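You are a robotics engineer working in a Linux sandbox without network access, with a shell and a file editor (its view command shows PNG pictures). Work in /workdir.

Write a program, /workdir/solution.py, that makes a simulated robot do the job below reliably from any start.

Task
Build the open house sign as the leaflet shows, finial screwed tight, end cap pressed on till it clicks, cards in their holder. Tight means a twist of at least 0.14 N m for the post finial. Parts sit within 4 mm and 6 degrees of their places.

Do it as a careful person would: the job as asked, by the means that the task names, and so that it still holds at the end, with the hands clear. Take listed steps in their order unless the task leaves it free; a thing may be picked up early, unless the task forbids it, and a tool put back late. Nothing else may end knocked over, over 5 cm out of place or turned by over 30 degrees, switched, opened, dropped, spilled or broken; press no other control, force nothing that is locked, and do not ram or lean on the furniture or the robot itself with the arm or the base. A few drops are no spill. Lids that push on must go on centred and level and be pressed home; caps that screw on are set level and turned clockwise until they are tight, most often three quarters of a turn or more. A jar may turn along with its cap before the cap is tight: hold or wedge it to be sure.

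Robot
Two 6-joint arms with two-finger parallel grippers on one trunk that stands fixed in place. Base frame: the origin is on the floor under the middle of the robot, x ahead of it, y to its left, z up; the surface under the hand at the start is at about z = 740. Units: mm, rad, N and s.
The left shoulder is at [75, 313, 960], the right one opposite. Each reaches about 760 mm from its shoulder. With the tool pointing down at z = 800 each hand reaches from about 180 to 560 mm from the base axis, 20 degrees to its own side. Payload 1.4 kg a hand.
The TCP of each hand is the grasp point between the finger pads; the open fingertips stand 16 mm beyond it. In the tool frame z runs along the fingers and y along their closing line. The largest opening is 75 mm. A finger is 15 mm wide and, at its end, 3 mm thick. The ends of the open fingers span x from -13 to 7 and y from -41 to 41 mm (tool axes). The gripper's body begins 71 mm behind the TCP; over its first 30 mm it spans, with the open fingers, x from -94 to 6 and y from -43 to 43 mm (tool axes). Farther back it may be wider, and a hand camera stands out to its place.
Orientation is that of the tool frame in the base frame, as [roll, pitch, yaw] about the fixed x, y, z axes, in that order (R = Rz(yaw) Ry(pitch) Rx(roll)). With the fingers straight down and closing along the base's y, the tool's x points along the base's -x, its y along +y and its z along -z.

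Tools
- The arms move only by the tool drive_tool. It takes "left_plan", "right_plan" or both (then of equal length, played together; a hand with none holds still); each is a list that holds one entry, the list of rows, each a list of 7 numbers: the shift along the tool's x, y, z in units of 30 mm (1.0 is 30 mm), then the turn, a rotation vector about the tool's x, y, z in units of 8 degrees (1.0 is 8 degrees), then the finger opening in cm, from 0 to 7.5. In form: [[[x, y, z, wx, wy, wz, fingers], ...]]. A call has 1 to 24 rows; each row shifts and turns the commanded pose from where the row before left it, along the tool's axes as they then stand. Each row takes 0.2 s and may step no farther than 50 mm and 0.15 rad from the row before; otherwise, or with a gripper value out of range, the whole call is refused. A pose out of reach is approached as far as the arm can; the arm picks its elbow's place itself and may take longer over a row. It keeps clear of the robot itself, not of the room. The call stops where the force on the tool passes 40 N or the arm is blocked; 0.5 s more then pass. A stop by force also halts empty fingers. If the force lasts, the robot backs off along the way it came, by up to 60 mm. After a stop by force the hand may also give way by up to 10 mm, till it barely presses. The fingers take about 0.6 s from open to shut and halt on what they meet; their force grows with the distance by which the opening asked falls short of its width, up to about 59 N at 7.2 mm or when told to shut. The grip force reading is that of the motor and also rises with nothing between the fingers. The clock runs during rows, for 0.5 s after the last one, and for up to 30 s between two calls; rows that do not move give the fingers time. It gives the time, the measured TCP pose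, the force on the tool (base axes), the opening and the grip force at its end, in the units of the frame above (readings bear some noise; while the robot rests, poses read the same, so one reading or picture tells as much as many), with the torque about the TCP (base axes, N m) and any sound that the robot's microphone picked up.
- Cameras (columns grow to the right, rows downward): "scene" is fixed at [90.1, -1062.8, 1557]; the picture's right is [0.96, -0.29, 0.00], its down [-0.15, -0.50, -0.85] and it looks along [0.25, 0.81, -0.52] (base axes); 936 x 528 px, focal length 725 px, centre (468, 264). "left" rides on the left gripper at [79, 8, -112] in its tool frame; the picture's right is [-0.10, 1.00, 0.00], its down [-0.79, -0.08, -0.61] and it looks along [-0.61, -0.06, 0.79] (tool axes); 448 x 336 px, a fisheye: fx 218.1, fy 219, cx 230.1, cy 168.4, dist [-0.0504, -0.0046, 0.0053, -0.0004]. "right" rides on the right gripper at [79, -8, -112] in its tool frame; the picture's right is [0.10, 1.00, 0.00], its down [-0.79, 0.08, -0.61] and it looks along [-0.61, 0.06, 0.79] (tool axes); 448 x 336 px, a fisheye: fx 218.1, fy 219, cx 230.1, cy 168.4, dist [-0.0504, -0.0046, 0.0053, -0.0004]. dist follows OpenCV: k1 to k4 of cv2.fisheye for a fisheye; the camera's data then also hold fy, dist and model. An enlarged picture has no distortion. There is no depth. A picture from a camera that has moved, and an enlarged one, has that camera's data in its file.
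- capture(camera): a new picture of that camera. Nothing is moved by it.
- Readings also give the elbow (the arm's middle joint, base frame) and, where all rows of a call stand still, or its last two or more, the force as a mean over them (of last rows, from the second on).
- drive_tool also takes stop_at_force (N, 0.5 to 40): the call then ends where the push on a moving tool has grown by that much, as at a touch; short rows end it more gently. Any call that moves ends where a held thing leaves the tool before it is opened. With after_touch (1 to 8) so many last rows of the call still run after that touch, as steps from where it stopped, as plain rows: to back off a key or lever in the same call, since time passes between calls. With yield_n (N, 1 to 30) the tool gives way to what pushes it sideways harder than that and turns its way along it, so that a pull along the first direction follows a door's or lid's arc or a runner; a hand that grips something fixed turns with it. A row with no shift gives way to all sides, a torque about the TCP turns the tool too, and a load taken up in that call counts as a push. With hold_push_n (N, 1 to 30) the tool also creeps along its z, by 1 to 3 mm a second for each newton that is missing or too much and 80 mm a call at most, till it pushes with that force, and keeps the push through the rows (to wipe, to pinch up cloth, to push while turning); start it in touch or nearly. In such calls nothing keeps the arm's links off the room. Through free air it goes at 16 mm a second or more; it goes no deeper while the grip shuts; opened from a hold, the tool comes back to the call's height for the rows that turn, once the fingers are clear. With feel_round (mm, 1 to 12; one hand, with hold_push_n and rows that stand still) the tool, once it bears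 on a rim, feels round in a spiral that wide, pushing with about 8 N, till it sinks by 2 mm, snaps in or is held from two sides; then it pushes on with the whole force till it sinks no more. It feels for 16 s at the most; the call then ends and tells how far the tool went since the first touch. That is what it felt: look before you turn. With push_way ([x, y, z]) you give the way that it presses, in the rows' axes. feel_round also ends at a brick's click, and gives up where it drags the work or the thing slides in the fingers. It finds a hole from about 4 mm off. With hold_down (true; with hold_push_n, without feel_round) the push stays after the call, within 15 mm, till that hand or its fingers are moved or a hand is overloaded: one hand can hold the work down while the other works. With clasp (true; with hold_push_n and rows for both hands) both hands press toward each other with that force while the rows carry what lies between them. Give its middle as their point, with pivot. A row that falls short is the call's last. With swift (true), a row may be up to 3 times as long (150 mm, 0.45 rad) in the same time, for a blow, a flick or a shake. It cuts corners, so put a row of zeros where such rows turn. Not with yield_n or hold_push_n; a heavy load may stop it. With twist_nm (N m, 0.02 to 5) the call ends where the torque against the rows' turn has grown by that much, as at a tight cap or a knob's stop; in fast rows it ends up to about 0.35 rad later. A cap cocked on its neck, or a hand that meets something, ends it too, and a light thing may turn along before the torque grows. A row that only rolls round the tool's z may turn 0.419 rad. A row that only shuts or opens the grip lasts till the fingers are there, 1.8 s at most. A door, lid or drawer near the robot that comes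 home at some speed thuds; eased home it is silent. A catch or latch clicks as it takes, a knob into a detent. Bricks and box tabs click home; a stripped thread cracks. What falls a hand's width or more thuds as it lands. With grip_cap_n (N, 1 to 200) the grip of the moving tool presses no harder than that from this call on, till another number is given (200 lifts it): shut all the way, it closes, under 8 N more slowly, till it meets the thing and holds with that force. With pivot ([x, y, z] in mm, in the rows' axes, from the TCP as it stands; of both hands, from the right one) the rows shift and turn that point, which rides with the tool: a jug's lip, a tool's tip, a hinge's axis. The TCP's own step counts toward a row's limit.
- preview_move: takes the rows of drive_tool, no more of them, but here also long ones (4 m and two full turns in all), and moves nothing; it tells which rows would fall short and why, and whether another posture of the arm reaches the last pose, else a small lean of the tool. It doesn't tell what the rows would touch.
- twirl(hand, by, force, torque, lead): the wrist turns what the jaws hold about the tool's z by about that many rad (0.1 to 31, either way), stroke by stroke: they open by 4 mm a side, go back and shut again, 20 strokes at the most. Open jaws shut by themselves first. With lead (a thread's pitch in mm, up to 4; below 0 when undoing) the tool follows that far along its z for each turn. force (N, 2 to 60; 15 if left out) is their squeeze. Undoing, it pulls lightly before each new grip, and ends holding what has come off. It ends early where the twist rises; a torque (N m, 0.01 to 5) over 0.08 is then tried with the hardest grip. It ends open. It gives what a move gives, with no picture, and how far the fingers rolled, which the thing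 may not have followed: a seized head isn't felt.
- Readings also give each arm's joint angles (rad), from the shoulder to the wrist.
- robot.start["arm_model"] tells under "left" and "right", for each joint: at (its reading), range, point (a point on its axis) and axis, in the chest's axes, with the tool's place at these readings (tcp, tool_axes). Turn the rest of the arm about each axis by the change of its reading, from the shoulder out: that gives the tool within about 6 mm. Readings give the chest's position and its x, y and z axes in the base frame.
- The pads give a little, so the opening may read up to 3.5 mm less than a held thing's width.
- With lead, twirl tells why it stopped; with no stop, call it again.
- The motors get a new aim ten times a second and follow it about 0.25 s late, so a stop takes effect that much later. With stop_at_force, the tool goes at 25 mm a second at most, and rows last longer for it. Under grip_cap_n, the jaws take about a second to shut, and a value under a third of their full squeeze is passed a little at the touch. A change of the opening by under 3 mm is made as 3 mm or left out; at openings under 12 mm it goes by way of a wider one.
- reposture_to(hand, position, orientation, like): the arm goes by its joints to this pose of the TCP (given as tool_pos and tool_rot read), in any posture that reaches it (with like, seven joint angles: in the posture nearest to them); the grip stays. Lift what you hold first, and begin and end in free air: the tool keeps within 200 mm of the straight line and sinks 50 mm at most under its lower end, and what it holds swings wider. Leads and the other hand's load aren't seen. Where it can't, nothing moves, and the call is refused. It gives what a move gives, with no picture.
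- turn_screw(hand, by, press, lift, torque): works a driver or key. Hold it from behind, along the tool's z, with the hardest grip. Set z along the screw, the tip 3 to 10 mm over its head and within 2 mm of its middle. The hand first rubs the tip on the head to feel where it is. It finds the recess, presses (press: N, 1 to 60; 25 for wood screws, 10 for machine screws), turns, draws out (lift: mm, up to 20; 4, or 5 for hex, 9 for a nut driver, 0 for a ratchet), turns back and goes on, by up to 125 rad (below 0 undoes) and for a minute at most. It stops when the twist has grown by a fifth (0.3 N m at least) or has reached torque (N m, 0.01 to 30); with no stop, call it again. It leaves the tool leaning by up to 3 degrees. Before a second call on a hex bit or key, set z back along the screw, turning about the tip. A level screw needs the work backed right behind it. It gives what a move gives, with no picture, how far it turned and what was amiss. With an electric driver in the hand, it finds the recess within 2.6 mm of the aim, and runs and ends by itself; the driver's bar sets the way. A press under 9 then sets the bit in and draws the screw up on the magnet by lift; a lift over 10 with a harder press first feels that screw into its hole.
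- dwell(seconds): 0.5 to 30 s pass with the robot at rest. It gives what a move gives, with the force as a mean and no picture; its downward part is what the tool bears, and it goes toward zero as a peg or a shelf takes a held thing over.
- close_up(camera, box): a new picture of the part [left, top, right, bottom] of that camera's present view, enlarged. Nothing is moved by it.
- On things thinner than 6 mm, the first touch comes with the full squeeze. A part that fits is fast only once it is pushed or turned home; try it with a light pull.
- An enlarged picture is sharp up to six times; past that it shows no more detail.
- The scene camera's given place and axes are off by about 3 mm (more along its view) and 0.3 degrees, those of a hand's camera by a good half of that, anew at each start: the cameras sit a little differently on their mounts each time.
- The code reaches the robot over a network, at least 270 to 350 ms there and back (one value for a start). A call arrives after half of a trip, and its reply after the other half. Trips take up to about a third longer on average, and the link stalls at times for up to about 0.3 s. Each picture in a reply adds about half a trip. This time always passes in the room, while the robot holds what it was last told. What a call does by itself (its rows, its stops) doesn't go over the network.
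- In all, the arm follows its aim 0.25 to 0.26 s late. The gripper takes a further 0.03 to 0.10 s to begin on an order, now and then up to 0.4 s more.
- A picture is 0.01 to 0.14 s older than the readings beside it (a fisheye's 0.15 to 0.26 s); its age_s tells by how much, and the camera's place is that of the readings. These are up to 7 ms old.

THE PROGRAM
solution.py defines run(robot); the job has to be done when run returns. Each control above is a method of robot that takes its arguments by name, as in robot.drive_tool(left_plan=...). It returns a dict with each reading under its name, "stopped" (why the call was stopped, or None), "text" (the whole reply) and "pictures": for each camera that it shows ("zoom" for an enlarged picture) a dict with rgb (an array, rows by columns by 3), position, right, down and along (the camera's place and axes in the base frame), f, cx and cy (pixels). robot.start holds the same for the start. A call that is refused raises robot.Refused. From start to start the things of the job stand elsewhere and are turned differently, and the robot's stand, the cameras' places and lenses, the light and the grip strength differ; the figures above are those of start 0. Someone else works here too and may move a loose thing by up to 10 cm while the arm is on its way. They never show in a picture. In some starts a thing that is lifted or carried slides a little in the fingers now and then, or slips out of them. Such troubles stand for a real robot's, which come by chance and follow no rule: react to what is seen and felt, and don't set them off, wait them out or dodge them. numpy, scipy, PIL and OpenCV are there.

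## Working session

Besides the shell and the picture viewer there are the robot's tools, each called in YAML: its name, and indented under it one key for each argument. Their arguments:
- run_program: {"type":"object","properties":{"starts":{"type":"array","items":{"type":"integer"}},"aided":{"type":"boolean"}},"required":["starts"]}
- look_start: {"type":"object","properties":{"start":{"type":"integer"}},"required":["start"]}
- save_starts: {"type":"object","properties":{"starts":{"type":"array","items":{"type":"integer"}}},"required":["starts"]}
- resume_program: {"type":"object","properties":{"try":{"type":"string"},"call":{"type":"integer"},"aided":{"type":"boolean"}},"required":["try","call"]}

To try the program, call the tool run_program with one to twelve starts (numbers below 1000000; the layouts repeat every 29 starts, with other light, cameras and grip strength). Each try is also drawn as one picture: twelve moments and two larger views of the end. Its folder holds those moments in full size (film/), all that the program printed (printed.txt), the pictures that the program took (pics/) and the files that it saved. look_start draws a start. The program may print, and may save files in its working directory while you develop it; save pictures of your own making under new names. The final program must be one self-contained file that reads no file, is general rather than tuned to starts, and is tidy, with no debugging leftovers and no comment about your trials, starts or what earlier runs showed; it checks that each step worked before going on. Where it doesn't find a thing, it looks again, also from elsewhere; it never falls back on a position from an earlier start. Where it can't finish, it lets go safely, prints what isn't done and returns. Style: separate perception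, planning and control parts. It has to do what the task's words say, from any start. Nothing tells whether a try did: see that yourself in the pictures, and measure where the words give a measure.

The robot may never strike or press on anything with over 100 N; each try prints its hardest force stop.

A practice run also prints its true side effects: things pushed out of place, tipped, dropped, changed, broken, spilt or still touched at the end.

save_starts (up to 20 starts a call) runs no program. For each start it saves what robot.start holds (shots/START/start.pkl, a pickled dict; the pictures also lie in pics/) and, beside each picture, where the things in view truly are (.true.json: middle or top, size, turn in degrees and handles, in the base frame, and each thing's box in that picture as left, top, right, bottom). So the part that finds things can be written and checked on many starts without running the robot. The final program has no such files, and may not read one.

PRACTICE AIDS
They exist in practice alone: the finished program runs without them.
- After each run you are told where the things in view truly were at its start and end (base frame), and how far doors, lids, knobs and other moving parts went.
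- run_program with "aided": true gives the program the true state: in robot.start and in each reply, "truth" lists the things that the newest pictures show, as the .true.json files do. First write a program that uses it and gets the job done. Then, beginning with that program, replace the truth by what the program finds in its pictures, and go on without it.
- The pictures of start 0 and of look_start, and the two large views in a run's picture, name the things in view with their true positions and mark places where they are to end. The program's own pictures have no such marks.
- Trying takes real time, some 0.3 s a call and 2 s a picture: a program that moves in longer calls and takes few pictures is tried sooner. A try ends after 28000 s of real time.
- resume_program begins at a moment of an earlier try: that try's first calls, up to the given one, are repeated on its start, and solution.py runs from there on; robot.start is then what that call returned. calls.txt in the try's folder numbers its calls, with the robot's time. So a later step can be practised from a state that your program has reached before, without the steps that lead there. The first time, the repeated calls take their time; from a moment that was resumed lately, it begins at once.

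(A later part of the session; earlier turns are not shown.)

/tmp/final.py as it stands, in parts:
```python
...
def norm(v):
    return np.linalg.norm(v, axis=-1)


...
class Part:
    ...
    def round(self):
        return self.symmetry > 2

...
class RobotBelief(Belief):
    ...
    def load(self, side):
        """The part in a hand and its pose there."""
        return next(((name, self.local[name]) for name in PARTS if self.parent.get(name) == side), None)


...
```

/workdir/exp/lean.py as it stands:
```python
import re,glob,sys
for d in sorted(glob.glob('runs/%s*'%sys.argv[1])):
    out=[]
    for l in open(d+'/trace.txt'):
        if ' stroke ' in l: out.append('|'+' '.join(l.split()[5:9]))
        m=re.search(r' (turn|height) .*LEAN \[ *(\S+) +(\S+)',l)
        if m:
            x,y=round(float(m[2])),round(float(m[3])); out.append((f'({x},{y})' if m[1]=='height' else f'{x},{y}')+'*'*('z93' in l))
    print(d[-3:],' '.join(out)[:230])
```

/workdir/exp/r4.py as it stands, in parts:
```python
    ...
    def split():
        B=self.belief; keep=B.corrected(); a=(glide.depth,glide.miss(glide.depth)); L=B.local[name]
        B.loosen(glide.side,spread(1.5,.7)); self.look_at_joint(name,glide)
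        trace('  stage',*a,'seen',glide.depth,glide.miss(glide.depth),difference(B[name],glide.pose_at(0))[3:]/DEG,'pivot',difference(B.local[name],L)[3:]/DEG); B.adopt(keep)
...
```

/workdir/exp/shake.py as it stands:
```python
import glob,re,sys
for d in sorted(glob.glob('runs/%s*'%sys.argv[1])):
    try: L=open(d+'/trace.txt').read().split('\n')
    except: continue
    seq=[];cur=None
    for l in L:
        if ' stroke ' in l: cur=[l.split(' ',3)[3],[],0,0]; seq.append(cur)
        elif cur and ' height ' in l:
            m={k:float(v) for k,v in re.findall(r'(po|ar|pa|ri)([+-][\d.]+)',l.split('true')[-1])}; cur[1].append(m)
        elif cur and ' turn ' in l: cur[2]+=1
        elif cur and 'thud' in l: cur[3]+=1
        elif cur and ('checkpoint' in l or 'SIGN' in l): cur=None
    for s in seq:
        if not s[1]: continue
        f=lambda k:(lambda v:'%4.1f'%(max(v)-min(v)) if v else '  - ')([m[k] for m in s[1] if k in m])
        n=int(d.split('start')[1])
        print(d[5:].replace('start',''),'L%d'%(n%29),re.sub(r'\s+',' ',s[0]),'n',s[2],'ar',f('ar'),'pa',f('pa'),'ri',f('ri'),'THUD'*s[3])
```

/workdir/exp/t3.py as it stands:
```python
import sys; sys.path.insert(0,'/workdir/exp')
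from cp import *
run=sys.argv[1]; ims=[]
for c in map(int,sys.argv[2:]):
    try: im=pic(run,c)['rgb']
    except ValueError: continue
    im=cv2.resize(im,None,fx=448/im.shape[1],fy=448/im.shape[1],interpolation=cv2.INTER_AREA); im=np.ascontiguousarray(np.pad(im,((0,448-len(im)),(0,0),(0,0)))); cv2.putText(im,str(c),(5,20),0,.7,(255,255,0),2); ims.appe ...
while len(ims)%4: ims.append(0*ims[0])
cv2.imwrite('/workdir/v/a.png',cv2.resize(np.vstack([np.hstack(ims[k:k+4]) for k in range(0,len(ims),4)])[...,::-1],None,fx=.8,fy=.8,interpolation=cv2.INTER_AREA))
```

run_program:
  starts: [236,239,240,241,243,247,249,252,257,259,261,264]
  aided: true

```text
start 236: the program ran to its end; ended at 2148 s after 1165 calls; force stops 0; side effects: none; picture: runs/058_start236/film.png
truly, at the start (base frame, mm): sign post middle [293.0, 71.0, 754.0], turned -59.0 degrees; sign arm middle [339.0, -243.0, 754.0], turned -96.0 degrees; brass locking peg middle [634.0, -91.0, 760.0], turned -130.0 degrees; hanging sign panel middle [542.0, 219.0, 806.0], turned -82.0 degrees; rider strip middle [497.0, 238.0, 764.0], turned -82.0 degrees; card holder middle [269.0, -182.0, 754.0], turned -110.0 degrees; sales card pack middle [640.0, 17.0, 765.0], turned 137.0 degrees; arm end cap middle [401.0, -251.0, 749.0], turned 6.0 degrees; post finial middle [248.0, -82.0, 755.0], turned 154.0 degrees; sign parts rack middle [501.0, 213.0, 749.0], turned -82.0 degrees; sign base middle [470.0, -75.0, 768.0], turned -90.0 degrees
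truly, at the end (base frame, mm): sign post middle [495.0, 9.0, 858.0], turned -90.0 degrees; sign arm middle [496.0, -79.0, 907.0], turned 90.0 degrees; brass locking peg middle [495.0, 31.0, 919.0], turned -121.0 degrees; hanging sign panel middle [496.0, -93.0, 863.0], turned -89.0 degrees; rider strip middle [497.0, -97.0, 929.0], turned -89.0 degrees; card holder middle [431.0, -15.0, 771.0], turned 90.0 degrees; sales card pack middle [431.0, -16.0, 786.0], turned 90.0 degrees; arm end cap middle [498.0, -204.0, 903.0], turned 177.0 degrees; post finial middle [495.0, 8.0, 973.0], turned -160.0 degrees

start 239: the program ran to its end; ended at 2147 s after 1257 calls; force stops 0; side effects: none; picture: runs/058_start239/film.png
truly, at the start (base frame, mm): sign post middle [290.0, 144.0, 754.0], turned -91.0 degrees; sign arm middle [358.0, -130.0, 754.0], turned -82.0 degrees; brass locking peg middle [296.0, 321.0, 760.0], turned 55.0 degrees; hanging sign panel middle [468.0, 267.0, 806.0], turned -97.0 degrees; rider strip middle [429.0, 298.0, 764.0], turned -97.0 degrees; card holder middle [496.0, -323.0, 754.0], turned 78.0 degrees; sales card pack middle [658.0, 108.0, 765.0], turned 18.0 degrees; arm end cap middle [596.0, -40.0, 749.0], turned 20.0 degrees; post finial middle [609.0, -171.0, 755.0], turned 164.0 degrees; sign parts rack middle [426.0, 272.0, 749.0], turned -97.0 degrees; sign base middle [470.0, 25.0, 768.0], turned -90.0 degrees
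truly, at the end (base frame, mm): sign post middle [495.0, 109.0, 858.0], turned 90.0 degrees; sign arm middle [496.0, 22.0, 908.0], turned 90.0 degrees; brass locking peg middle [495.0, 131.0, 919.0], turned 102.0 degrees; hanging sign panel middle [496.0, 7.0, 863.0], turned -90.0 degrees; rider strip middle [496.0, 5.0, 929.0], turned -90.0 degrees; card holder middle [432.0, 85.0, 771.0], turned 90.0 degrees; sales card pack middle [433.0, 86.0, 786.0], turned -90.0 degrees; arm end cap middle [496.0, -103.0, 904.0], turned 179.0 degrees; post finial middle [495.0, 107.0, 973.0], turned 113.0 degrees
At the holder: a move was stopped: stopped in row 24 (right hand): the held thing left the tool; the commanded pose is now the measured one.

start 240: the program ran to its end; ended at 2172 s after 1199 calls; force stops 0; side effects: none; picture: runs/058_start240/film.png
truly, at the start (base frame, mm): sign post middle [328.0, 100.0, 754.0], turned -72.0 degrees; sign arm middle [349.0, -169.0, 754.0], turned -84.0 degrees; brass locking peg middle [583.0, 28.0, 760.0], turned -94.0 degrees; hanging sign panel middle [548.0, 203.0, 806.0], turned -119.0 degrees; rider strip middle [524.0, 246.0, 764.0], turned -119.0 degrees; card holder middle [362.0, -406.0, 754.0], turned -134.0 degrees; sales card pack middle [346.0, 304.0, 765.0], turned 57.0 degrees; arm end cap middle [243.0, -260.0, 749.0], turned 163.0 degrees; post finial middle [407.0, -328.0, 755.0], turned -83.0 degrees; sign base middle [470.0, -75.0, 768.0], turned -90.0 degrees; sign parts rack middle [512.0, 223.0, 749.0], turned -119.0 degrees; sign leaflet middle [666.0, -314.0, 873.0], turned -86.0 degrees
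truly, at the end (base frame, mm): sign post middle [495.0, 9.0, 858.0], turned -90.0 degrees; sign arm middle [495.0, -77.0, 908.0], turned 90.0 degrees; brass locking peg middle [494.0, 33.0, 919.0], turned 169.0 degrees; hanging sign panel middle [494.0, -93.0, 863.0], turned -89.0 degrees; rider strip middle [494.0, -94.0, 929.0], turned -90.0 degrees; card holder middle [430.0, -16.0, 771.0], turned -90.0 degrees; sales card pack middle [430.0, -15.0, 786.0], turned 90.0 degrees; arm end cap middle [495.0, -202.0, 904.0], turned 0.0 degrees; post finial middle [495.0, 8.0, 973.0], turned 133.0 degrees
At the cards: a move was stopped: stopped in row 5 (left hand): the held thing left the tool; the commanded pose is now the measured one.

start 241: the program ran to its end; ended at 2459 s after 1415 calls; force stops 0; side effects: none; picture: runs/058_start241/film.png
truly, at the start (base frame, mm): sign post middle [387.0, 138.0, 754.0], turned -96.0 degrees; sign arm middle [393.0, -191.0, 754.0], turned -81.0 degrees; brass locking peg middle [451.0, -114.0, 760.0], turned -161.0 degrees; hanging sign panel middle [616.0, 225.0, 806.0], turned -89.0 degrees; rider strip middle [573.0, 250.0, 764.0], turned -89.0 degrees; card holder middle [697.0, 48.0, 754.0], turned -122.0 degrees; sales card pack middle [468.0, 87.0, 765.0], turned 73.0 degrees; arm end cap middle [680.0, -139.0, 749.0], turned 170.0 degrees; post finial middle [476.0, -239.0, 755.0], turned -162.0 degrees; sign parts rack middle [574.0, 224.0, 749.0], turned -89.0 degrees; sign base middle [570.0, -25.0, 768.0], turned -90.0 degrees
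truly, at the end (base frame, mm): sign post middle [584.0, 56.0, 858.0], turned -95.0 degrees; sign arm middle [577.0, -31.0, 908.0], turned 85.0 degrees; brass locking peg middle [585.0, 78.0, 919.0], turned 22.0 degrees; hanging sign panel middle [576.0, -46.0, 863.0], turned -95.0 degrees; rider strip middle [575.0, -49.0, 929.0], turned -95.0 degrees; card holder middle [518.0, 37.0, 771.0], turned 85.0 degrees; sales card pack middle [519.0, 37.0, 786.0], turned 85.0 degrees; arm end cap middle [566.0, -155.0, 904.0], turned -7.0 degrees; post finial middle [584.0, 54.0, 973.0], turned 77.0 degrees
At the finial: a move was stopped: stopped in row 7 (right hand): the held thing left the tool; the commanded pose is now the measured one.
At the holder: the holder isn't where it should lie.

start 243: the program ran to its end; ended at 2057 s after 1166 calls; force stops 0; side effects: none; picture: runs/058_start243/film.png
truly, at the start (base frame, mm): sign post middle [315.0, 91.0, 754.0], turned -82.0 degrees; sign arm middle [407.0, -109.0, 754.0], turned -99.0 degrees; brass locking peg middle [618.0, 272.0, 760.0], turned 75.0 degrees; hanging sign panel middle [550.0, 301.0, 806.0], turned -83.0 degrees; rider strip middle [506.0, 322.0, 764.0], turned -83.0 degrees; card holder middle [617.0, -326.0, 754.0], turned 92.0 degrees; sales card pack middle [542.0, 207.0, 765.0], turned -178.0 degrees; arm end cap middle [536.0, -415.0, 749.0], turned 96.0 degrees; post finial middle [619.0, -187.0, 755.0], turned -1.0 degrees; sign parts rack middle [509.0, 296.0, 749.0], turned -83.0 degrees; sign base middle [520.0, 25.0, 768.0], turned -90.0 degrees
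truly, at the end (base frame, mm): sign post middle [545.0, 109.0, 858.0], turned 90.0 degrees; sign arm middle [544.0, 21.0, 907.0], turned 90.0 degrees; brass locking peg middle [545.0, 131.0, 919.0], turned -34.0 degrees; hanging sign panel middle [544.0, 6.0, 863.0], turned -91.0 degrees; rider strip middle [544.0, 4.0, 929.0], turned -91.0 degrees; card holder middle [481.0, 85.0, 771.0], turned -90.0 degrees; sales card pack middle [482.0, 86.0, 786.0], turned 90.0 degrees; arm end cap middle [542.0, -104.0, 903.0], turned -3.0 degrees; post finial middle [545.0, 108.0, 973.0], turned -137.0 degrees

start 247: the program ran to its end; ended at 103 s after 57 calls; force stops 0; side effects: none; picture: runs/058_start247/film.png
truly, at the start (base frame, mm): sign post middle [281.0, 187.0, 754.0], turned -95.0 degrees; sign arm middle [340.0, -146.0, 754.0], turned -95.0 degrees; brass locking peg middle [406.0, 198.0, 760.0], turned -159.0 degrees; hanging sign panel middle [598.0, 309.0, 806.0], turned -110.0 degrees; rider strip middle [567.0, 348.0, 764.0], turned -110.0 degrees; card holder middle [421.0, -337.0, 754.0], turned -170.0 degrees; sales card pack middle [356.0, 435.0, 765.0], turned -31.0 degrees; arm end cap middle [513.0, -216.0, 749.0], turned -72.0 degrees; post finial middle [582.0, -268.0, 755.0], turned 122.0 degrees; sign parts rack middle [558.0, 323.0, 749.0], turned -110.0 degrees; sign base middle [470.0, 25.0, 768.0], turned -90.0 degrees
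truly, at the end (base frame, mm): sign post middle [281.0, 187.0, 754.0], turned -95.0 degrees; sign arm middle [340.0, -146.0, 754.0], turned -95.0 degrees; hanging sign panel middle [598.0, 309.0, 806.0], turned -110.0 degrees; rider strip middle [567.0, 348.0, 764.0], turned -110.0 degrees; card holder middle [421.0, -337.0, 754.0], turned -170.0 degrees; sales card pack middle [356.0, 435.0, 765.0], turned -31.0 degrees; arm end cap middle [513.0, -216.0, 749.0], turned -72.0 degrees; post finial middle [582.0, -268.0, 755.0], turned 122.0 degrees
At the base: the right hand met something.
At the base: the right hand met something.
At the base: the right hand met something.

start 249: the program ran to its end; ended at 1949 s after 1100 calls; force stops 0; side effects: none; picture: runs/058_start249/film.png
truly, at the start (base frame, mm): sign post middle [250.0, 20.0, 754.0], turned -79.0 degrees; sign arm middle [336.0, -200.0, 754.0], turned -78.0 degrees; brass locking peg middle [386.0, 213.0, 760.0], turned -108.0 degrees; hanging sign panel middle [564.0, 252.0, 806.0], turned -112.0 degrees; rider strip middle [535.0, 292.0, 764.0], turned -112.0 degrees; card holder middle [557.0, -360.0, 754.0], turned -36.0 degrees; sales card pack middle [492.0, 307.0, 769.0], turned -112.0 degrees; arm end cap middle [599.0, -60.0, 749.0], turned 150.0 degrees; post finial middle [513.0, -263.0, 755.0], turned -98.0 degrees; sign base middle [470.0, -25.0, 768.0], turned -90.0 degrees; sign parts rack middle [525.0, 268.0, 749.0], turned -112.0 degrees
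truly, at the end (base frame, mm): sign post middle [495.0, 59.0, 858.0], turned -90.0 degrees; sign arm middle [494.0, -29.0, 907.0], turned 90.0 degrees; brass locking peg middle [495.0, 81.0, 919.0], turned 79.0 degrees; hanging sign panel middle [494.0, -42.0, 863.0], turned -90.0 degrees; rider strip middle [494.0, -47.0, 929.0], turned -90.0 degrees; card holder middle [432.0, 35.0, 771.0], turned 90.0 degrees; sales card pack middle [432.0, 34.0, 786.0], turned 90.0 degrees; arm end cap middle [493.0, -154.0, 903.0], turned 0.0 degrees; post finial middle [495.0, 58.0, 973.0], turned 170.0 degrees
At the holder: the holder isn't where it should lie.

start 252: the program ran to its end; ended at 2280 s after 1439 calls; force stops 0; side effects: none; picture: runs/058_start252/film.png
truly, at the start (base frame, mm): sign post middle [304.0, 153.0, 754.0], turned -70.0 degrees; sign arm middle [294.0, -144.0, 754.0], turned -70.0 degrees; brass locking peg middle [291.0, 323.0, 760.0], turned 160.0 degrees; hanging sign panel middle [479.0, 304.0, 806.0], turned -91.0 degrees; rider strip middle [437.0, 330.0, 764.0], turned -91.0 degrees; card holder middle [476.0, -232.0, 754.0], turned -107.0 degrees; sales card pack middle [614.0, 243.0, 765.0], turned 109.0 degrees; arm end cap middle [414.0, -227.0, 749.0], turned -109.0 degrees; post finial middle [508.0, -340.0, 755.0], turned 93.0 degrees; sign parts rack middle [437.0, 304.0, 749.0], turned -91.0 degrees; sign base middle [470.0, 25.0, 768.0], turned -90.0 degrees
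truly, at the end (base frame, mm): sign post middle [496.0, 109.0, 858.0], turned 90.0 degrees; sign arm middle [497.0, 21.0, 907.0], turned 90.0 degrees; brass locking peg middle [495.0, 130.0, 919.0], turned -29.0 degrees; hanging sign panel middle [497.0, 6.0, 863.0], turned -88.0 degrees; rider strip middle [497.0, 5.0, 929.0], turned -89.0 degrees; card holder middle [432.0, 85.0, 771.0], turned -90.0 degrees; sales card pack middle [432.0, 85.0, 786.0], turned 90.0 degrees; arm end cap middle [499.0, -104.0, 903.0], turned -2.0 degrees; post finial middle [496.0, 108.0, 973.0], turned 175.0 degrees; sign parts rack middle [437.0, 304.0, 749.0], turned -91.0 degrees
At the post: the post isn't where it should lie.
At the post: the post isn't seen in the hand as it was taken.
At the rider: the rider isn't where it should lie.

start 257: the program ran to its end; ended at 2436 s after 1456 calls; force stops 0; side effects: none; picture: runs/058_start257/film.png
truly, at the start (base frame, mm): sign post middle [273.0, -102.0, 754.0], turned -84.0 degrees; sign arm middle [325.0, -310.0, 754.0], turned -90.0 degrees; brass locking peg middle [610.0, -55.0, 760.0], turned -86.0 degrees; hanging sign panel middle [483.0, 138.0, 806.0], turned -69.0 degrees; rider strip middle [434.0, 147.0, 764.0], turned -69.0 degrees; card holder middle [484.0, -397.0, 754.0], turned 105.0 degrees; sales card pack middle [617.0, 75.0, 765.0], turned -138.0 degrees; arm end cap middle [379.0, -499.0, 749.0], turned 33.0 degrees; post finial middle [344.0, -126.0, 755.0], turned -103.0 degrees; sign parts rack middle [444.0, 123.0, 749.0], turned -69.0 degrees; sign base middle [470.0, -175.0, 768.0], turned -90.0 degrees
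truly, at the end (base frame, mm): sign post middle [481.0, -101.0, 858.0], turned -90.0 degrees; sign arm middle [479.0, -187.0, 908.0], turned 104.0 degrees; brass locking peg middle [482.0, -77.0, 919.0], turned 168.0 degrees; hanging sign panel middle [478.0, -202.0, 863.0], turned -92.0 degrees; rider strip middle [479.0, -206.0, 929.0], turned -91.0 degrees; card holder middle [416.0, -124.0, 771.0], turned -90.0 degrees; sales card pack middle [415.0, -124.0, 786.0], turned 90.0 degrees; arm end cap middle [476.0, -312.0, 904.0], turned 5.0 degrees; post finial middle [482.0, -102.0, 973.0], turned 76.0 degrees
truly, parts that move: back door lever turns from 0 (shut) to 40 (open) degrees: -0 at the start, -0 to -0 on the way, -0 at the end
At the peg: the fingers shut to 0 mm on the peg.
At the base: the base hasn't gone where it should.
At the finial: the finial doesn't go in.

start 259: the program ran to its end; ended at 2443 s after 1295 calls; force stops 0; side effects: none; picture: runs/058_start259/film.png
truly, at the start (base frame, mm): sign post middle [276.0, -91.0, 754.0], turned -91.0 degrees; sign arm middle [358.0, -242.0, 754.0], turned -90.0 degrees; brass locking peg middle [523.0, -335.0, 760.0], turned -155.0 degrees; hanging sign panel middle [515.0, 76.0, 806.0], turned -94.0 degrees; rider strip middle [475.0, 105.0, 764.0], turned -94.0 degrees; card holder middle [499.0, -433.0, 754.0], turned -66.0 degrees; sales card pack middle [693.0, 28.0, 765.0], turned 93.0 degrees; arm end cap middle [423.0, -515.0, 749.0], turned -163.0 degrees; post finial middle [357.0, -565.0, 755.0], turned -103.0 degrees; sign base middle [520.0, -175.0, 768.0], turned -90.0 degrees; sign parts rack middle [473.0, 79.0, 749.0], turned -94.0 degrees
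truly, at the end (base frame, mm): sign post middle [524.0, -101.0, 858.0], turned -104.0 degrees; sign arm middle [501.0, -185.0, 908.0], turned 75.0 degrees; brass locking peg middle [530.0, -80.0, 919.0], turned 17.0 degrees; hanging sign panel middle [496.0, -199.0, 863.0], turned -105.0 degrees; rider strip middle [497.0, -200.0, 929.0], turned -105.0 degrees; card holder middle [455.0, -109.0, 771.0], turned -104.0 degrees; sales card pack middle [455.0, -107.0, 786.0], turned 76.0 degrees; arm end cap middle [468.0, -305.0, 904.0], turned 163.0 degrees; post finial middle [524.0, -102.0, 973.0], turned 116.0 degrees
At the cards: a move was stopped: stopped in row 12 (left hand): the held thing left the tool; the commanded pose is now the measured one.
At the cards: the cards doesn't go home.

start 261: the program ran to its end; ended at 1842 s after 1016 calls; force stops 0; side effects: none; picture: runs/058_start261/film.png
truly, at the start (base frame, mm): sign post middle [294.0, 145.0, 754.0], turned -76.0 degrees; sign arm middle [341.0, -114.0, 754.0], turned -79.0 degrees; brass locking peg middle [603.0, -143.0, 760.0], turned 43.0 degrees; hanging sign panel middle [500.0, 253.0, 806.0], turned -104.0 degrees; rider strip middle [466.0, 288.0, 764.0], turned -104.0 degrees; card holder middle [449.0, -250.0, 754.0], turned 50.0 degrees; sales card pack middle [659.0, 284.0, 765.0], turned 125.0 degrees; arm end cap middle [270.0, -227.0, 749.0], turned -50.0 degrees; post finial middle [242.0, -68.0, 755.0], turned -176.0 degrees; sign base middle [470.0, -25.0, 768.0], turned -90.0 degrees; sign parts rack middle [460.0, 263.0, 749.0], turned -104.0 degrees
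truly, at the end (base frame, mm): sign post middle [496.0, 58.0, 858.0], turned 90.0 degrees; sign arm middle [497.0, -29.0, 908.0], turned 90.0 degrees; brass locking peg middle [495.0, 80.0, 919.0], turned -7.0 degrees; hanging sign panel middle [497.0, -42.0, 863.0], turned -89.0 degrees; rider strip middle [497.0, -47.0, 929.0], turned -89.0 degrees; card holder middle [431.0, 35.0, 771.0], turned 90.0 degrees; sales card pack middle [431.0, 35.0, 786.0], turned 90.0 degrees; arm end cap middle [499.0, -154.0, 904.0], turned -177.0 degrees; post finial middle [496.0, 57.0, 973.0], turned -172.0 degrees

start 264: the program ran to its end; ended at 1991 s after 1125 calls; force stops 0; side effects: none; picture: runs/058_start264/film.png
truly, at the start (base frame, mm): sign post middle [308.0, 115.0, 754.0], turned -76.0 degrees; sign arm middle [335.0, -188.0, 754.0], turned -94.0 degrees; brass locking peg middle [498.0, 385.0, 760.0], turned 124.0 degrees; hanging sign panel middle [496.0, 221.0, 806.0], turned -78.0 degrees; rider strip middle [450.0, 238.0, 764.0], turned -78.0 degrees; card holder middle [267.0, -99.0, 754.0], turned -95.0 degrees; sales card pack middle [651.0, 265.0, 765.0], turned 27.0 degrees; arm end cap middle [572.0, -108.0, 749.0], turned -145.0 degrees; post finial middle [535.0, -233.0, 755.0], turned -61.0 degrees; sign parts rack middle [455.0, 212.0, 749.0], turned -78.0 degrees; sign base middle [470.0, -25.0, 768.0], turned -90.0 degrees
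truly, at the end (base frame, mm): sign post middle [495.0, 59.0, 858.0], turned 90.0 degrees; sign arm middle [494.0, -29.0, 907.0], turned 89.0 degrees; brass locking peg middle [495.0, 80.0, 919.0], turned 79.0 degrees; hanging sign panel middle [493.0, -44.0, 863.0], turned -91.0 degrees; rider strip middle [493.0, -47.0, 929.0], turned -91.0 degrees; card holder middle [431.0, 35.0, 771.0], turned -90.0 degrees; sales card pack middle [432.0, 35.0, 786.0], turned -90.0 degrees; arm end cap middle [491.0, -154.0, 903.0], turned -5.0 degrees; post finial middle [495.0, 58.0, 973.0], turned 160.0 degrees
```

```bash
cd /workdir; cut -c1-220 runs/058_start247/trace.txt | head -50; python3 exp/lean.py 058 | cut -c1-200; python3 exp/shake.py 058; grep -c PATH runs/058*/trace.txt | tr '\n' ' '
```

```text
13 20s fit#1 base n165 f5 w5 moved 0.0mm 0.0deg
15 23s fit#2 base n208 f3 w3 moved 0.0mm 0.0deg
16 25s fit#3 base n94 f3 w4 moved 0.0mm 0.0deg
18 27s fit#4 base n207 f3 w2 moved 0.0mm 0.0deg
18 27s FIND base 0 0.05 off 573mm 90deg
18 27s UNSURE 0 ['base', 'rack', 'leaflet', 'panel', 'rider', 'holder', 'arm', 'post', 'cards', 'finial', 'cap', 'peg']
21 32s LAG [-12.12  -2.68   0.    -0.59   3.29  -0.7 ] [ 0.15  0.6  -0.34  1.44 -0.55 -1.66] [-3.4, -1.0, -1.4]
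23 34s LAG [-14.68  -2.25   0.    -0.68   3.96  -0.49] [ 0.15  0.61 -0.35  1.44 -0.55 -1.65] [0.0, 0.5, 0.3]
24 34s SURVEYED []
24 34s checkpoint surveyed
26 35s LAG [-12.93  -2.46   0.    -0.54   3.52  -0.11] [ 0.15  0.61 -0.35  1.44 -0.55 -1.65] [5.5, 0.8, -1.2]
28 37s LAG [-12.77  -1.93   0.    -0.57   3.75  -0.04] [ 0.15  0.6  -0.35  1.44 -0.55 -1.65] [3.1, 0.7, -1.5]
29 37s TROUBLE the right hand met something
29 37s WHERE come_clear retreat reach go check_free
29 37s checkpoint trouble
37 58s fit#5 base n161 f6 w6 moved 0.0mm 0.0deg
39 61s fit#6 base n204 f3 w2 moved 0.0mm 0.0deg
40 63s fit#7 base n90 f3 w3 moved 0.0mm 0.0deg
42 65s fit#8 base n209 f3 w3 moved 0.0mm 0.0deg
42 65s FIND base 0 0.06 off 574mm 88deg
42 65s UNSURE 0 ['base', 'rack', 'leaflet', 'panel', 'rider', 'holder', 'arm', 'post', 'cards', 'finial', 'cap', 'peg']
45 70s LAG [-14.3   -1.61   0.    -0.67   3.75  -0.63] [ 0.15  0.6  -0.35  1.44 -0.55 -1.66] [1.1, 0.3, -0.6]
47 72s LAG [-13.47  -1.87   0.    -0.61   3.67  -0.35] [ 0.15  0.61 -0.35  1.44 -0.55 -1.65] [-3.5, -1.5, -2.7]
48 72s TROUBLE the right hand met something
48 72s WHERE survey go_if_free go check_free
48 72s checkpoint trouble
50 73s LAG [-12.1   -1.84   0.    -0.55   3.49  -0.15] [ 0.15  0.6  -0.35  1.44 -0.55 -1.66] [2.3, 0.4, -0.9]
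52 75s LAG [-13.76  -1.32   0.    -0.6    3.87  -0.05] [ 0.15  0.6  -0.36  1.44 -0.55 -1.66] [-1.2, -0.7, -3.1]
53 75s TROUBLE the right hand met something
53 75s WHERE come_clear retreat reach go check_free
53 75s checkpoint trouble
57 80s END undone ['post', 'arm', 'peg', 'panel', 'cap', 'rider', 'finial', 'holder', 'cards'] true 
236 |100.0 [-0.94 -0. -0.34 (2,0) (2,0) (2,1) (2,1) 3,0 2,1 3,2 (2,1) 3,2 2,2 3,2 (2,2) 3,2 2,2 3,2 (2,0) 2,1 3,2 3,2 (2,-1) (2,0) (2,-1) (2,-1) (2,0) (2,0)
239 |100.0 [-0.94 -0. -0.34 (3,0) (3,0) (3,0) (3,0) 3,0 3,0 3,0 (3,0) 3,0 3,-1 3,1 (3,0) 3,1 3,0 3,1 (3,0) 3,1 3,1 3,0 (3,0) (3,0) (3,0) (3,0) (3,0)
240 |100.0 [-0.94 -0. -0.34 (2,0) (2,0) (2,1) (2,0) 2,-1 2,1 2,0 (2,0) 2,0 2,0 2,-1 (2,-1) |100.0 [-0.98 -0. -0.17 (2,-1) (2,-1) (2,0) (2,0) 2,0 2,0 2,0 (2,0) 2,0 2,0 2,0 (2,0) 2,0 2,0 2,0 (2,0) 2,-1 
241 |100.0 [-0.98 -0. -0.17 (2,0) (2,0) (2,0) (2,0) 1,-2* 2,-1 2,-1 (2,-1) 2,-1 2,-1 2,-1 (2,-2) 2,-1 2,0 2,-1 (2,-1) 1,1 1,1 1,2 (2,0) (2,0) (2,0) (2,0) (2,-1)
243 |100.0 [-1. 0. 0. (2,0) (2,0) (2,0) (2,0) 2,0 3,2 2,1 (2,1) 3,2 2,2 2,2 (2,1) 2,1 2,0 2,0 (2,0) 2,-1 2,-1 2,0 (2,0) (2,0) (2,0) |90.0 [-0.98 0. -0.17 (2,0) (2,0) (2,0) (2,0) 2,0 3,0 2,0 (2,-1) 2,0
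247 
249 |100.0 [-0.98 -0. -0.17 (2,1) (2,1) (2,1) (2,0) 2,0 2,0 2,0 (2,0) 2,-1 2,1 2,-1 (2,-1) 2,-1 2,-1 2,-1 (2,-1) 1,-1 0,-1* 2,-2 (2,-2) (2,-1) (2,-1) (2,-1) (2,-1)
252 |120.0 [-0.87 -0. -0.5 (2,1) (2,1) (2,1) (2,0) 3,2 3,1 3,1 (2,1) 3,1 3,1 2,1 (2,1) 3,1 3,2 3,2 (2,0) 3,2 3,1 3,2 (2,0) (2,0) (2,1) (2,1) (2,2)
257 |110.0 [-1. -0. -0. (2,2) (2,2) (2,2) (2,2) 2,2 3,3 2,3 (2,2) 2,2 3,3 2,3 (2,2) 2,3 2,3 2,3 (2,1) 2,2 2,2 2,2 (2,-1) (2,-1) (2,-1) (2,1)
259 |100.0 [-1. -0. -0. (3,0) (3,0) (3,0) (3,0) 2,1 2,1 2,1 (2,1) 3,2 3,2 3,2 (3,0) 3,2 2,1 3,2 (3,0) 2,1 3,0 2,1 (3,0) (3,0) (3,-1) (3,-1) (3,0)
261 |100.0 [-0.98 -0. -0.17 (2,1) (2,1) (2,1) (2,1) 2,0 2,0 2,1 (2,0) 2,1 2,1 2,0 (2,0) 2,1 2,2 2,2 (2,2) 2,2 2,2 2,2 (2,2) (2,2) (2,2) (2,2) (2,1)
264 |110.0 [-0.94 -0. -0.34 (2,0) (2,0) (2,1) (2,0) 2,0 2,1 2,0 (2,0) 2,1 2,1 2,0 (2,0) 2,0 3,1 1,0* (2,0) |100.0 [-0.94 -0. -0.34 (2,0) (2,0) (2,2) (2,2) 2,0 2,1 1,0* (2,0) 2,0 2,0 2,0 (2,0) 2,0 2,0 
058_236 L4 left 4.63 100.0 [-0.94 -0. -0.34 9. ] n 29 ar  2.0 pa  2.0 ri  2.0 
058_239 L7 left 4.68 100.0 [-0.94 -0. -0.34 9. ] n 27 ar  2.0 pa  1.0 ri  2.0 
058_240 L8 left 4.62 100.0 [-0.94 -0. -0.34 9. ] n 6 ar  0.0 pa  1.0 ri  0.0 
058_240 L8 left 4.7 100.0 [-0.98 -0. -0.17 9. ] n 21 ar  1.0 pa  1.0 ri  1.0 
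058_241 L9 left 4.35 100.0 [-0.98 -0. -0.17 9. ] n 27 ar  1.0 pa  1.0 ri  1.1 
058_243 L11 left 4.53 100.0 [-1. 0. 0. 9.] n 18 ar  0.0 pa  1.0 ri  2.0 
058_243 L11 left 5.38 90.0 [-0.98 0. -0.17 9. ] n 8 ar  0.0 pa  0.0 ri  0.0 
058_249 L17 left 4.51 100.0 [-0.98 -0. -0.17 9. ] n 27 ar  0.0 pa  1.0 ri  1.0 
058_252 L20 left 4.7 120.0 [-0.87 -0. -0.5 9. ] n 26 ar  1.0 pa  1.0 ri  1.0 
058_257 L25 left 4.58 110.0 [-1. -0. -0. 9.] n 24 ar  1.0 pa  2.0 ri  1.0 
058_259 L27 left 4.43 100.0 [-1. -0. -0. 9.] n 27 ar  1.7 pa  2.0 ri  3.2 
058_261 L0 left 4.61 100.0 [-0.98 -0. -0.17 9. ] n 27 ar  2.0 pa  1.0 ri  1.0 
058_264 L3 left 4.31 110.0 [-0.94 -0. -0.34 9. ] n 9 ar  0.0 pa  0.0 ri  0.0 
058_264 L3 left 4.94 100.0 [-0.94 -0. -0.34 9. ] n 17 ar  1.0 pa  1.0 ri  1.0 
runs/058_start236/trace.txt:3 runs/058_start239/trace.txt:1 runs/058_start240/trace.txt:1 runs/058_start241/trace.txt:1 runs/058_start243/trace.txt:1 runs/058_start247/trace.txt:0 runs/058_start249/trace.txt:2 runs/058_start252/trace.txt:2 runs/058_start257/trace.txt:3 runs/058_start259/trace.txt:0 runs/058_start261/trace.txt:1 runs/058_start264/trace.txt:1 
```

save_starts:
  starts: [247]

```text
shots/247: start.pkl, pics/000_scene.true.json, pics/000_right.true.json, pics/000_left.true.json
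```

```bash
cd /workdir && sed -n 1,24p runs/058_start247/calls.txt | awk '{printf "%s:%s ",$1,$4}'; python3 - <<'E'
import pickle,numpy as np
np.set_printoptions(precision=3,suppress=True,linewidth=150)
for n in (247,0,15):
    s=pickle.load(open(f'shots/{n}/start.pkl','rb'))
    for side in ('left','right'): print(n,side,np.array(s['arm_model'][side]['range']).ravel())
E
grep -h "LAG" runs/0[45]*/trace.txt | grep -E " 1\.4[0-9] +-?0\.5[0-9] +-?1\.6" | wc -l;  grep -l -E "LAG.* 1\.4[0-9] +-?0\.5[0-9] +-?1\.6" runs/0[345]*/trace.txt; ls runs/058_start247/pics | head -20
```

```text
1:reposture_to 2:reposture_to 3:drive_tool 4:drive_tool 5:drive_tool 6:drive_tool 7:drive_tool 8:drive_tool 9:capture 10:capture 11:capture 12:close_up 13:close_up 14:close_up 15:close_up 16:close_up 17:close_up 18:close_up 19:drive_tool 20:drive_tool 21:drive_tool 22:reposture_to 23:drive_tool 24:reposture_to 247 left [-2.583  3.019 -1.536  2.059  0.     0.     0.035  3.054 -1.536  1.536  0.035  3.107 -2.059  2.059]
247 right [-2.583  3.019 -1.536  2.059  0.     0.     0.035  3.054 -1.536  1.536  0.035  3.107 -2.059  2.059]
0 left [-2.583  3.019 -1.536  2.059  0.     0.     0.035  3.054 -1.536  1.536  0.035  3.107 -2.059  2.059]
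0 right [-2.583  3.019 -1.536  2.059  0.     0.     0.035  3.054 -1.536  1.536  0.035  3.107 -2.059  2.059]
15 left [-2.583  3.019 -1.536  2.059  0.     0.     0.035  3.054 -1.536  1.536  0.035  3.107 -2.059  2.059]
15 right [-2.583  3.019 -1.536  2.059  0.     0.     0.035  3.054 -1.536  1.536  0.035  3.107 -2.059  2.059]
60
runs/039_start3/trace.txt
runs/040_start2/trace.txt
runs/040_start3/trace.txt
runs/047_start15/trace.txt
runs/048_start61/trace.txt
runs/049_start43/trace.txt
runs/050_start44/trace.txt
runs/053_start125/trace.txt
runs/054_start44/trace.txt
runs/055_start206/trace.txt
runs/056_start218/trace.txt
runs/057_start228/trace.txt
runs/057_start235/trace.txt
runs/058_start247/trace.txt
runs/058_start257/trace.txt
runs/058_start264/trace.txt
000_left.json
000_left.png
000_right.json
000_right.png
000_scene.json
000_scene.png
012_scene.json
012_scene.png
013_left.json
013_left.png
014_right.json
014_right.png
015_zoom.json
015_zoom.png
016_zoom.json
016_zoom.png
017_zoom.json
017_zoom.png
018_zoom.json
018_zoom.png
```

```bash
cd /workdir && grep -E "LAG.* 1\.4[0-9] +-?0\.5[0-9] +-?1\.6" runs/0[345]*/trace.txt | grep -v 247/ | awk -F: '!s[$1]++' | sed 's/runs.//;s/.trace.txt//' | tr -s ' ' | cut -c1-150; echo; grep -h -E "LAG" runs/05*/trace.txt | python3 -c "
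import sys,re,numpy as np
o=[]
for l in sys.stdin:
    v=re.findall(r'\[([^\]]*)\]',l); a=np.array(v[0].split(),float); q=np.array(v[1].split(),float)
    o.append((np.linalg.norm(a[:3]),np.linalg.norm(a[3:]),q[3]))
o=np.array(o); print(len(o),(o[:,2]>1.35).sum(), np.sort(o[o[:,2]>1.35,0]).round())"; python3 exp/t3.py 058_start247 9 10 11 33; sed -n 1,14p runs/058_start247/calls.txt | tr '\n' ' '
```

```text
039_start3:20 30s LAG [-9.23 0.82 -2.89 0.15 2.51 -0.73] [ 0.15 0.6 -0.35 1.46 -0.56 -1.66] [-0.2, -0.4, 0.5]
040_start2:1417 2736s LAG [-4.14 5.9 0. 0.39 1.79 -0.46] [-0.16 0.61 -0.35 1.48 0.55 1.64] [-5.7, 1.2, -1.3]
040_start3:20 43s LAG [-7.3 0.74 -1.97 0.03 2.2 -0.7 ] [ 0.15 0.59 -0.34 1.46 -0.56 -1.66] [0.7, 0.2, -0.5]
047_start15:45 113s LAG [-16.45 -1.57 0. -0.07 4.02 -0.55] [ 0.15 0.61 -0.36 1.44 -0.56 -1.65] [-2.2, -1.4, -1.4]
048_start61:36 116s LAG [-8.44 0.08 0. 0.03 2.12 -0.41] [ 0.15 0.6 -0.35 1.46 -0.56 -1.65] [-3.8, -1.3, -1.4]
049_start43:549 1334s LAG [-8.05 1.18 0. 1.01 1.92 -0.22] [-0.15 0.61 -0.37 1.48 0.54 1.66] [-5.1, 0.9, -2.1]
050_start44:40 128s LAG [-10.28 -2.55 0. -0.56 3.15 -0.64] [ 0.15 0.59 -0.33 1.44 -0.56 -1.66] [0.0, -0.6, 0.0]
053_start125:36 106s LAG [-8.24 -2.44 -2.97 -0.33 1.78 -0.31] [ 0.15 0.61 -0.38 1.49 -0.55 -1.65] [-5.1, -1.2, -2.1]
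054_start44:40 109s LAG [-10.65 -1.81 0. -0.59 3.23 -0.67] [ 0.15 0.59 -0.33 1.44 -0.56 -1.66] [1.9, -1.3, 0.0]
055_start206:20 34s LAG [-6.77 -2.15 -0.62 -0.48 2.35 -0.44] [ 0.15 0.59 -0.34 1.46 -0.56 -1.65] [-1.4, 0.1, 0.6]
056_start218:36 96s LAG [-12.71 -0.86 0. -0.53 3.4 -0.69] [ 0.15 0.6 -0.35 1.44 -0.55 -1.66] [-0.7, -0.6, -0.4]
057_start228:6 9s LAG [-7.94 2.09 0. 0.95 2.84 -0.6 ] [-0.15 0.6 -0.36 1.46 0.55 1.65] [-5.1, 2.2, -1.9]
057_start235:38 92s LAG [-8.21 -1.15 0. -0.36 2.27 -0.46] [ 0.15 0.6 -0.35 1.46 -0.56 -1.65] [-4.3, -1.3, -0.2]
058_start257:6 8s LAG [-7.51 2.29 0. 1.1 2.68 -0.22] [-0.15 0.59 -0.35 1.46 0.54 1.66] [-6.5, 1.4, -1.5]
058_start264:38 110s LAG [-13.58 -4.25 -0.21 -0.49 3.22 -0.31] [ 0.15 0.62 -0.38 1.46 -0.55 -1.65] [-5.9, -1.9, -2.3]

624 124 [ 7.  7.  7.  7.  7.  7.  7.  7.  7.  7.  7.  7.  7.  7.  7.  7.  7.  7.
  7.  7.  7.  8.  8.  8.  8.  8.  8.  8.  8.  8.  8.  8.  8.  8.  8.  8.
  8.  8.  8.  8.  8.  8.  8.  8.  8.  8.  8.  8.  8.  8.  8.  8.  8.  8.
  8.  8.  8.  9.  9.  9.  9.  9.  9.  9.  9.  9.  9.  9.  9.  9.  9.  9.
  9.  9.  9.  9.  9.  9.  9.  9.  9. 10. 10. 10. 10. 10. 10. 10. 10. 11.
 11. 11. 11. 11. 11. 11. 11. 11. 11. 11. 12. 12. 12. 13. 13. 13. 13. 13.
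 13. 14. 14. 14. 14. 14. 14. 15. 15. 16. 16. 17. 17. 18. 19. 19.]
1 1.0 s reposture_to 2 2.0 s reposture_to 3 4.9 s drive_tool 4 7.4 s drive_tool 5 13.1 s drive_tool 6 15.1 s drive_tool 7 20.8 s drive_tool 8 25.0 s drive_tool 9 25.4 s capture 10 25.9 s capture 11 26.4 s capture 12 28.9 s close_up 13 29.4 s close_up 14 30.2 s close_up 
```

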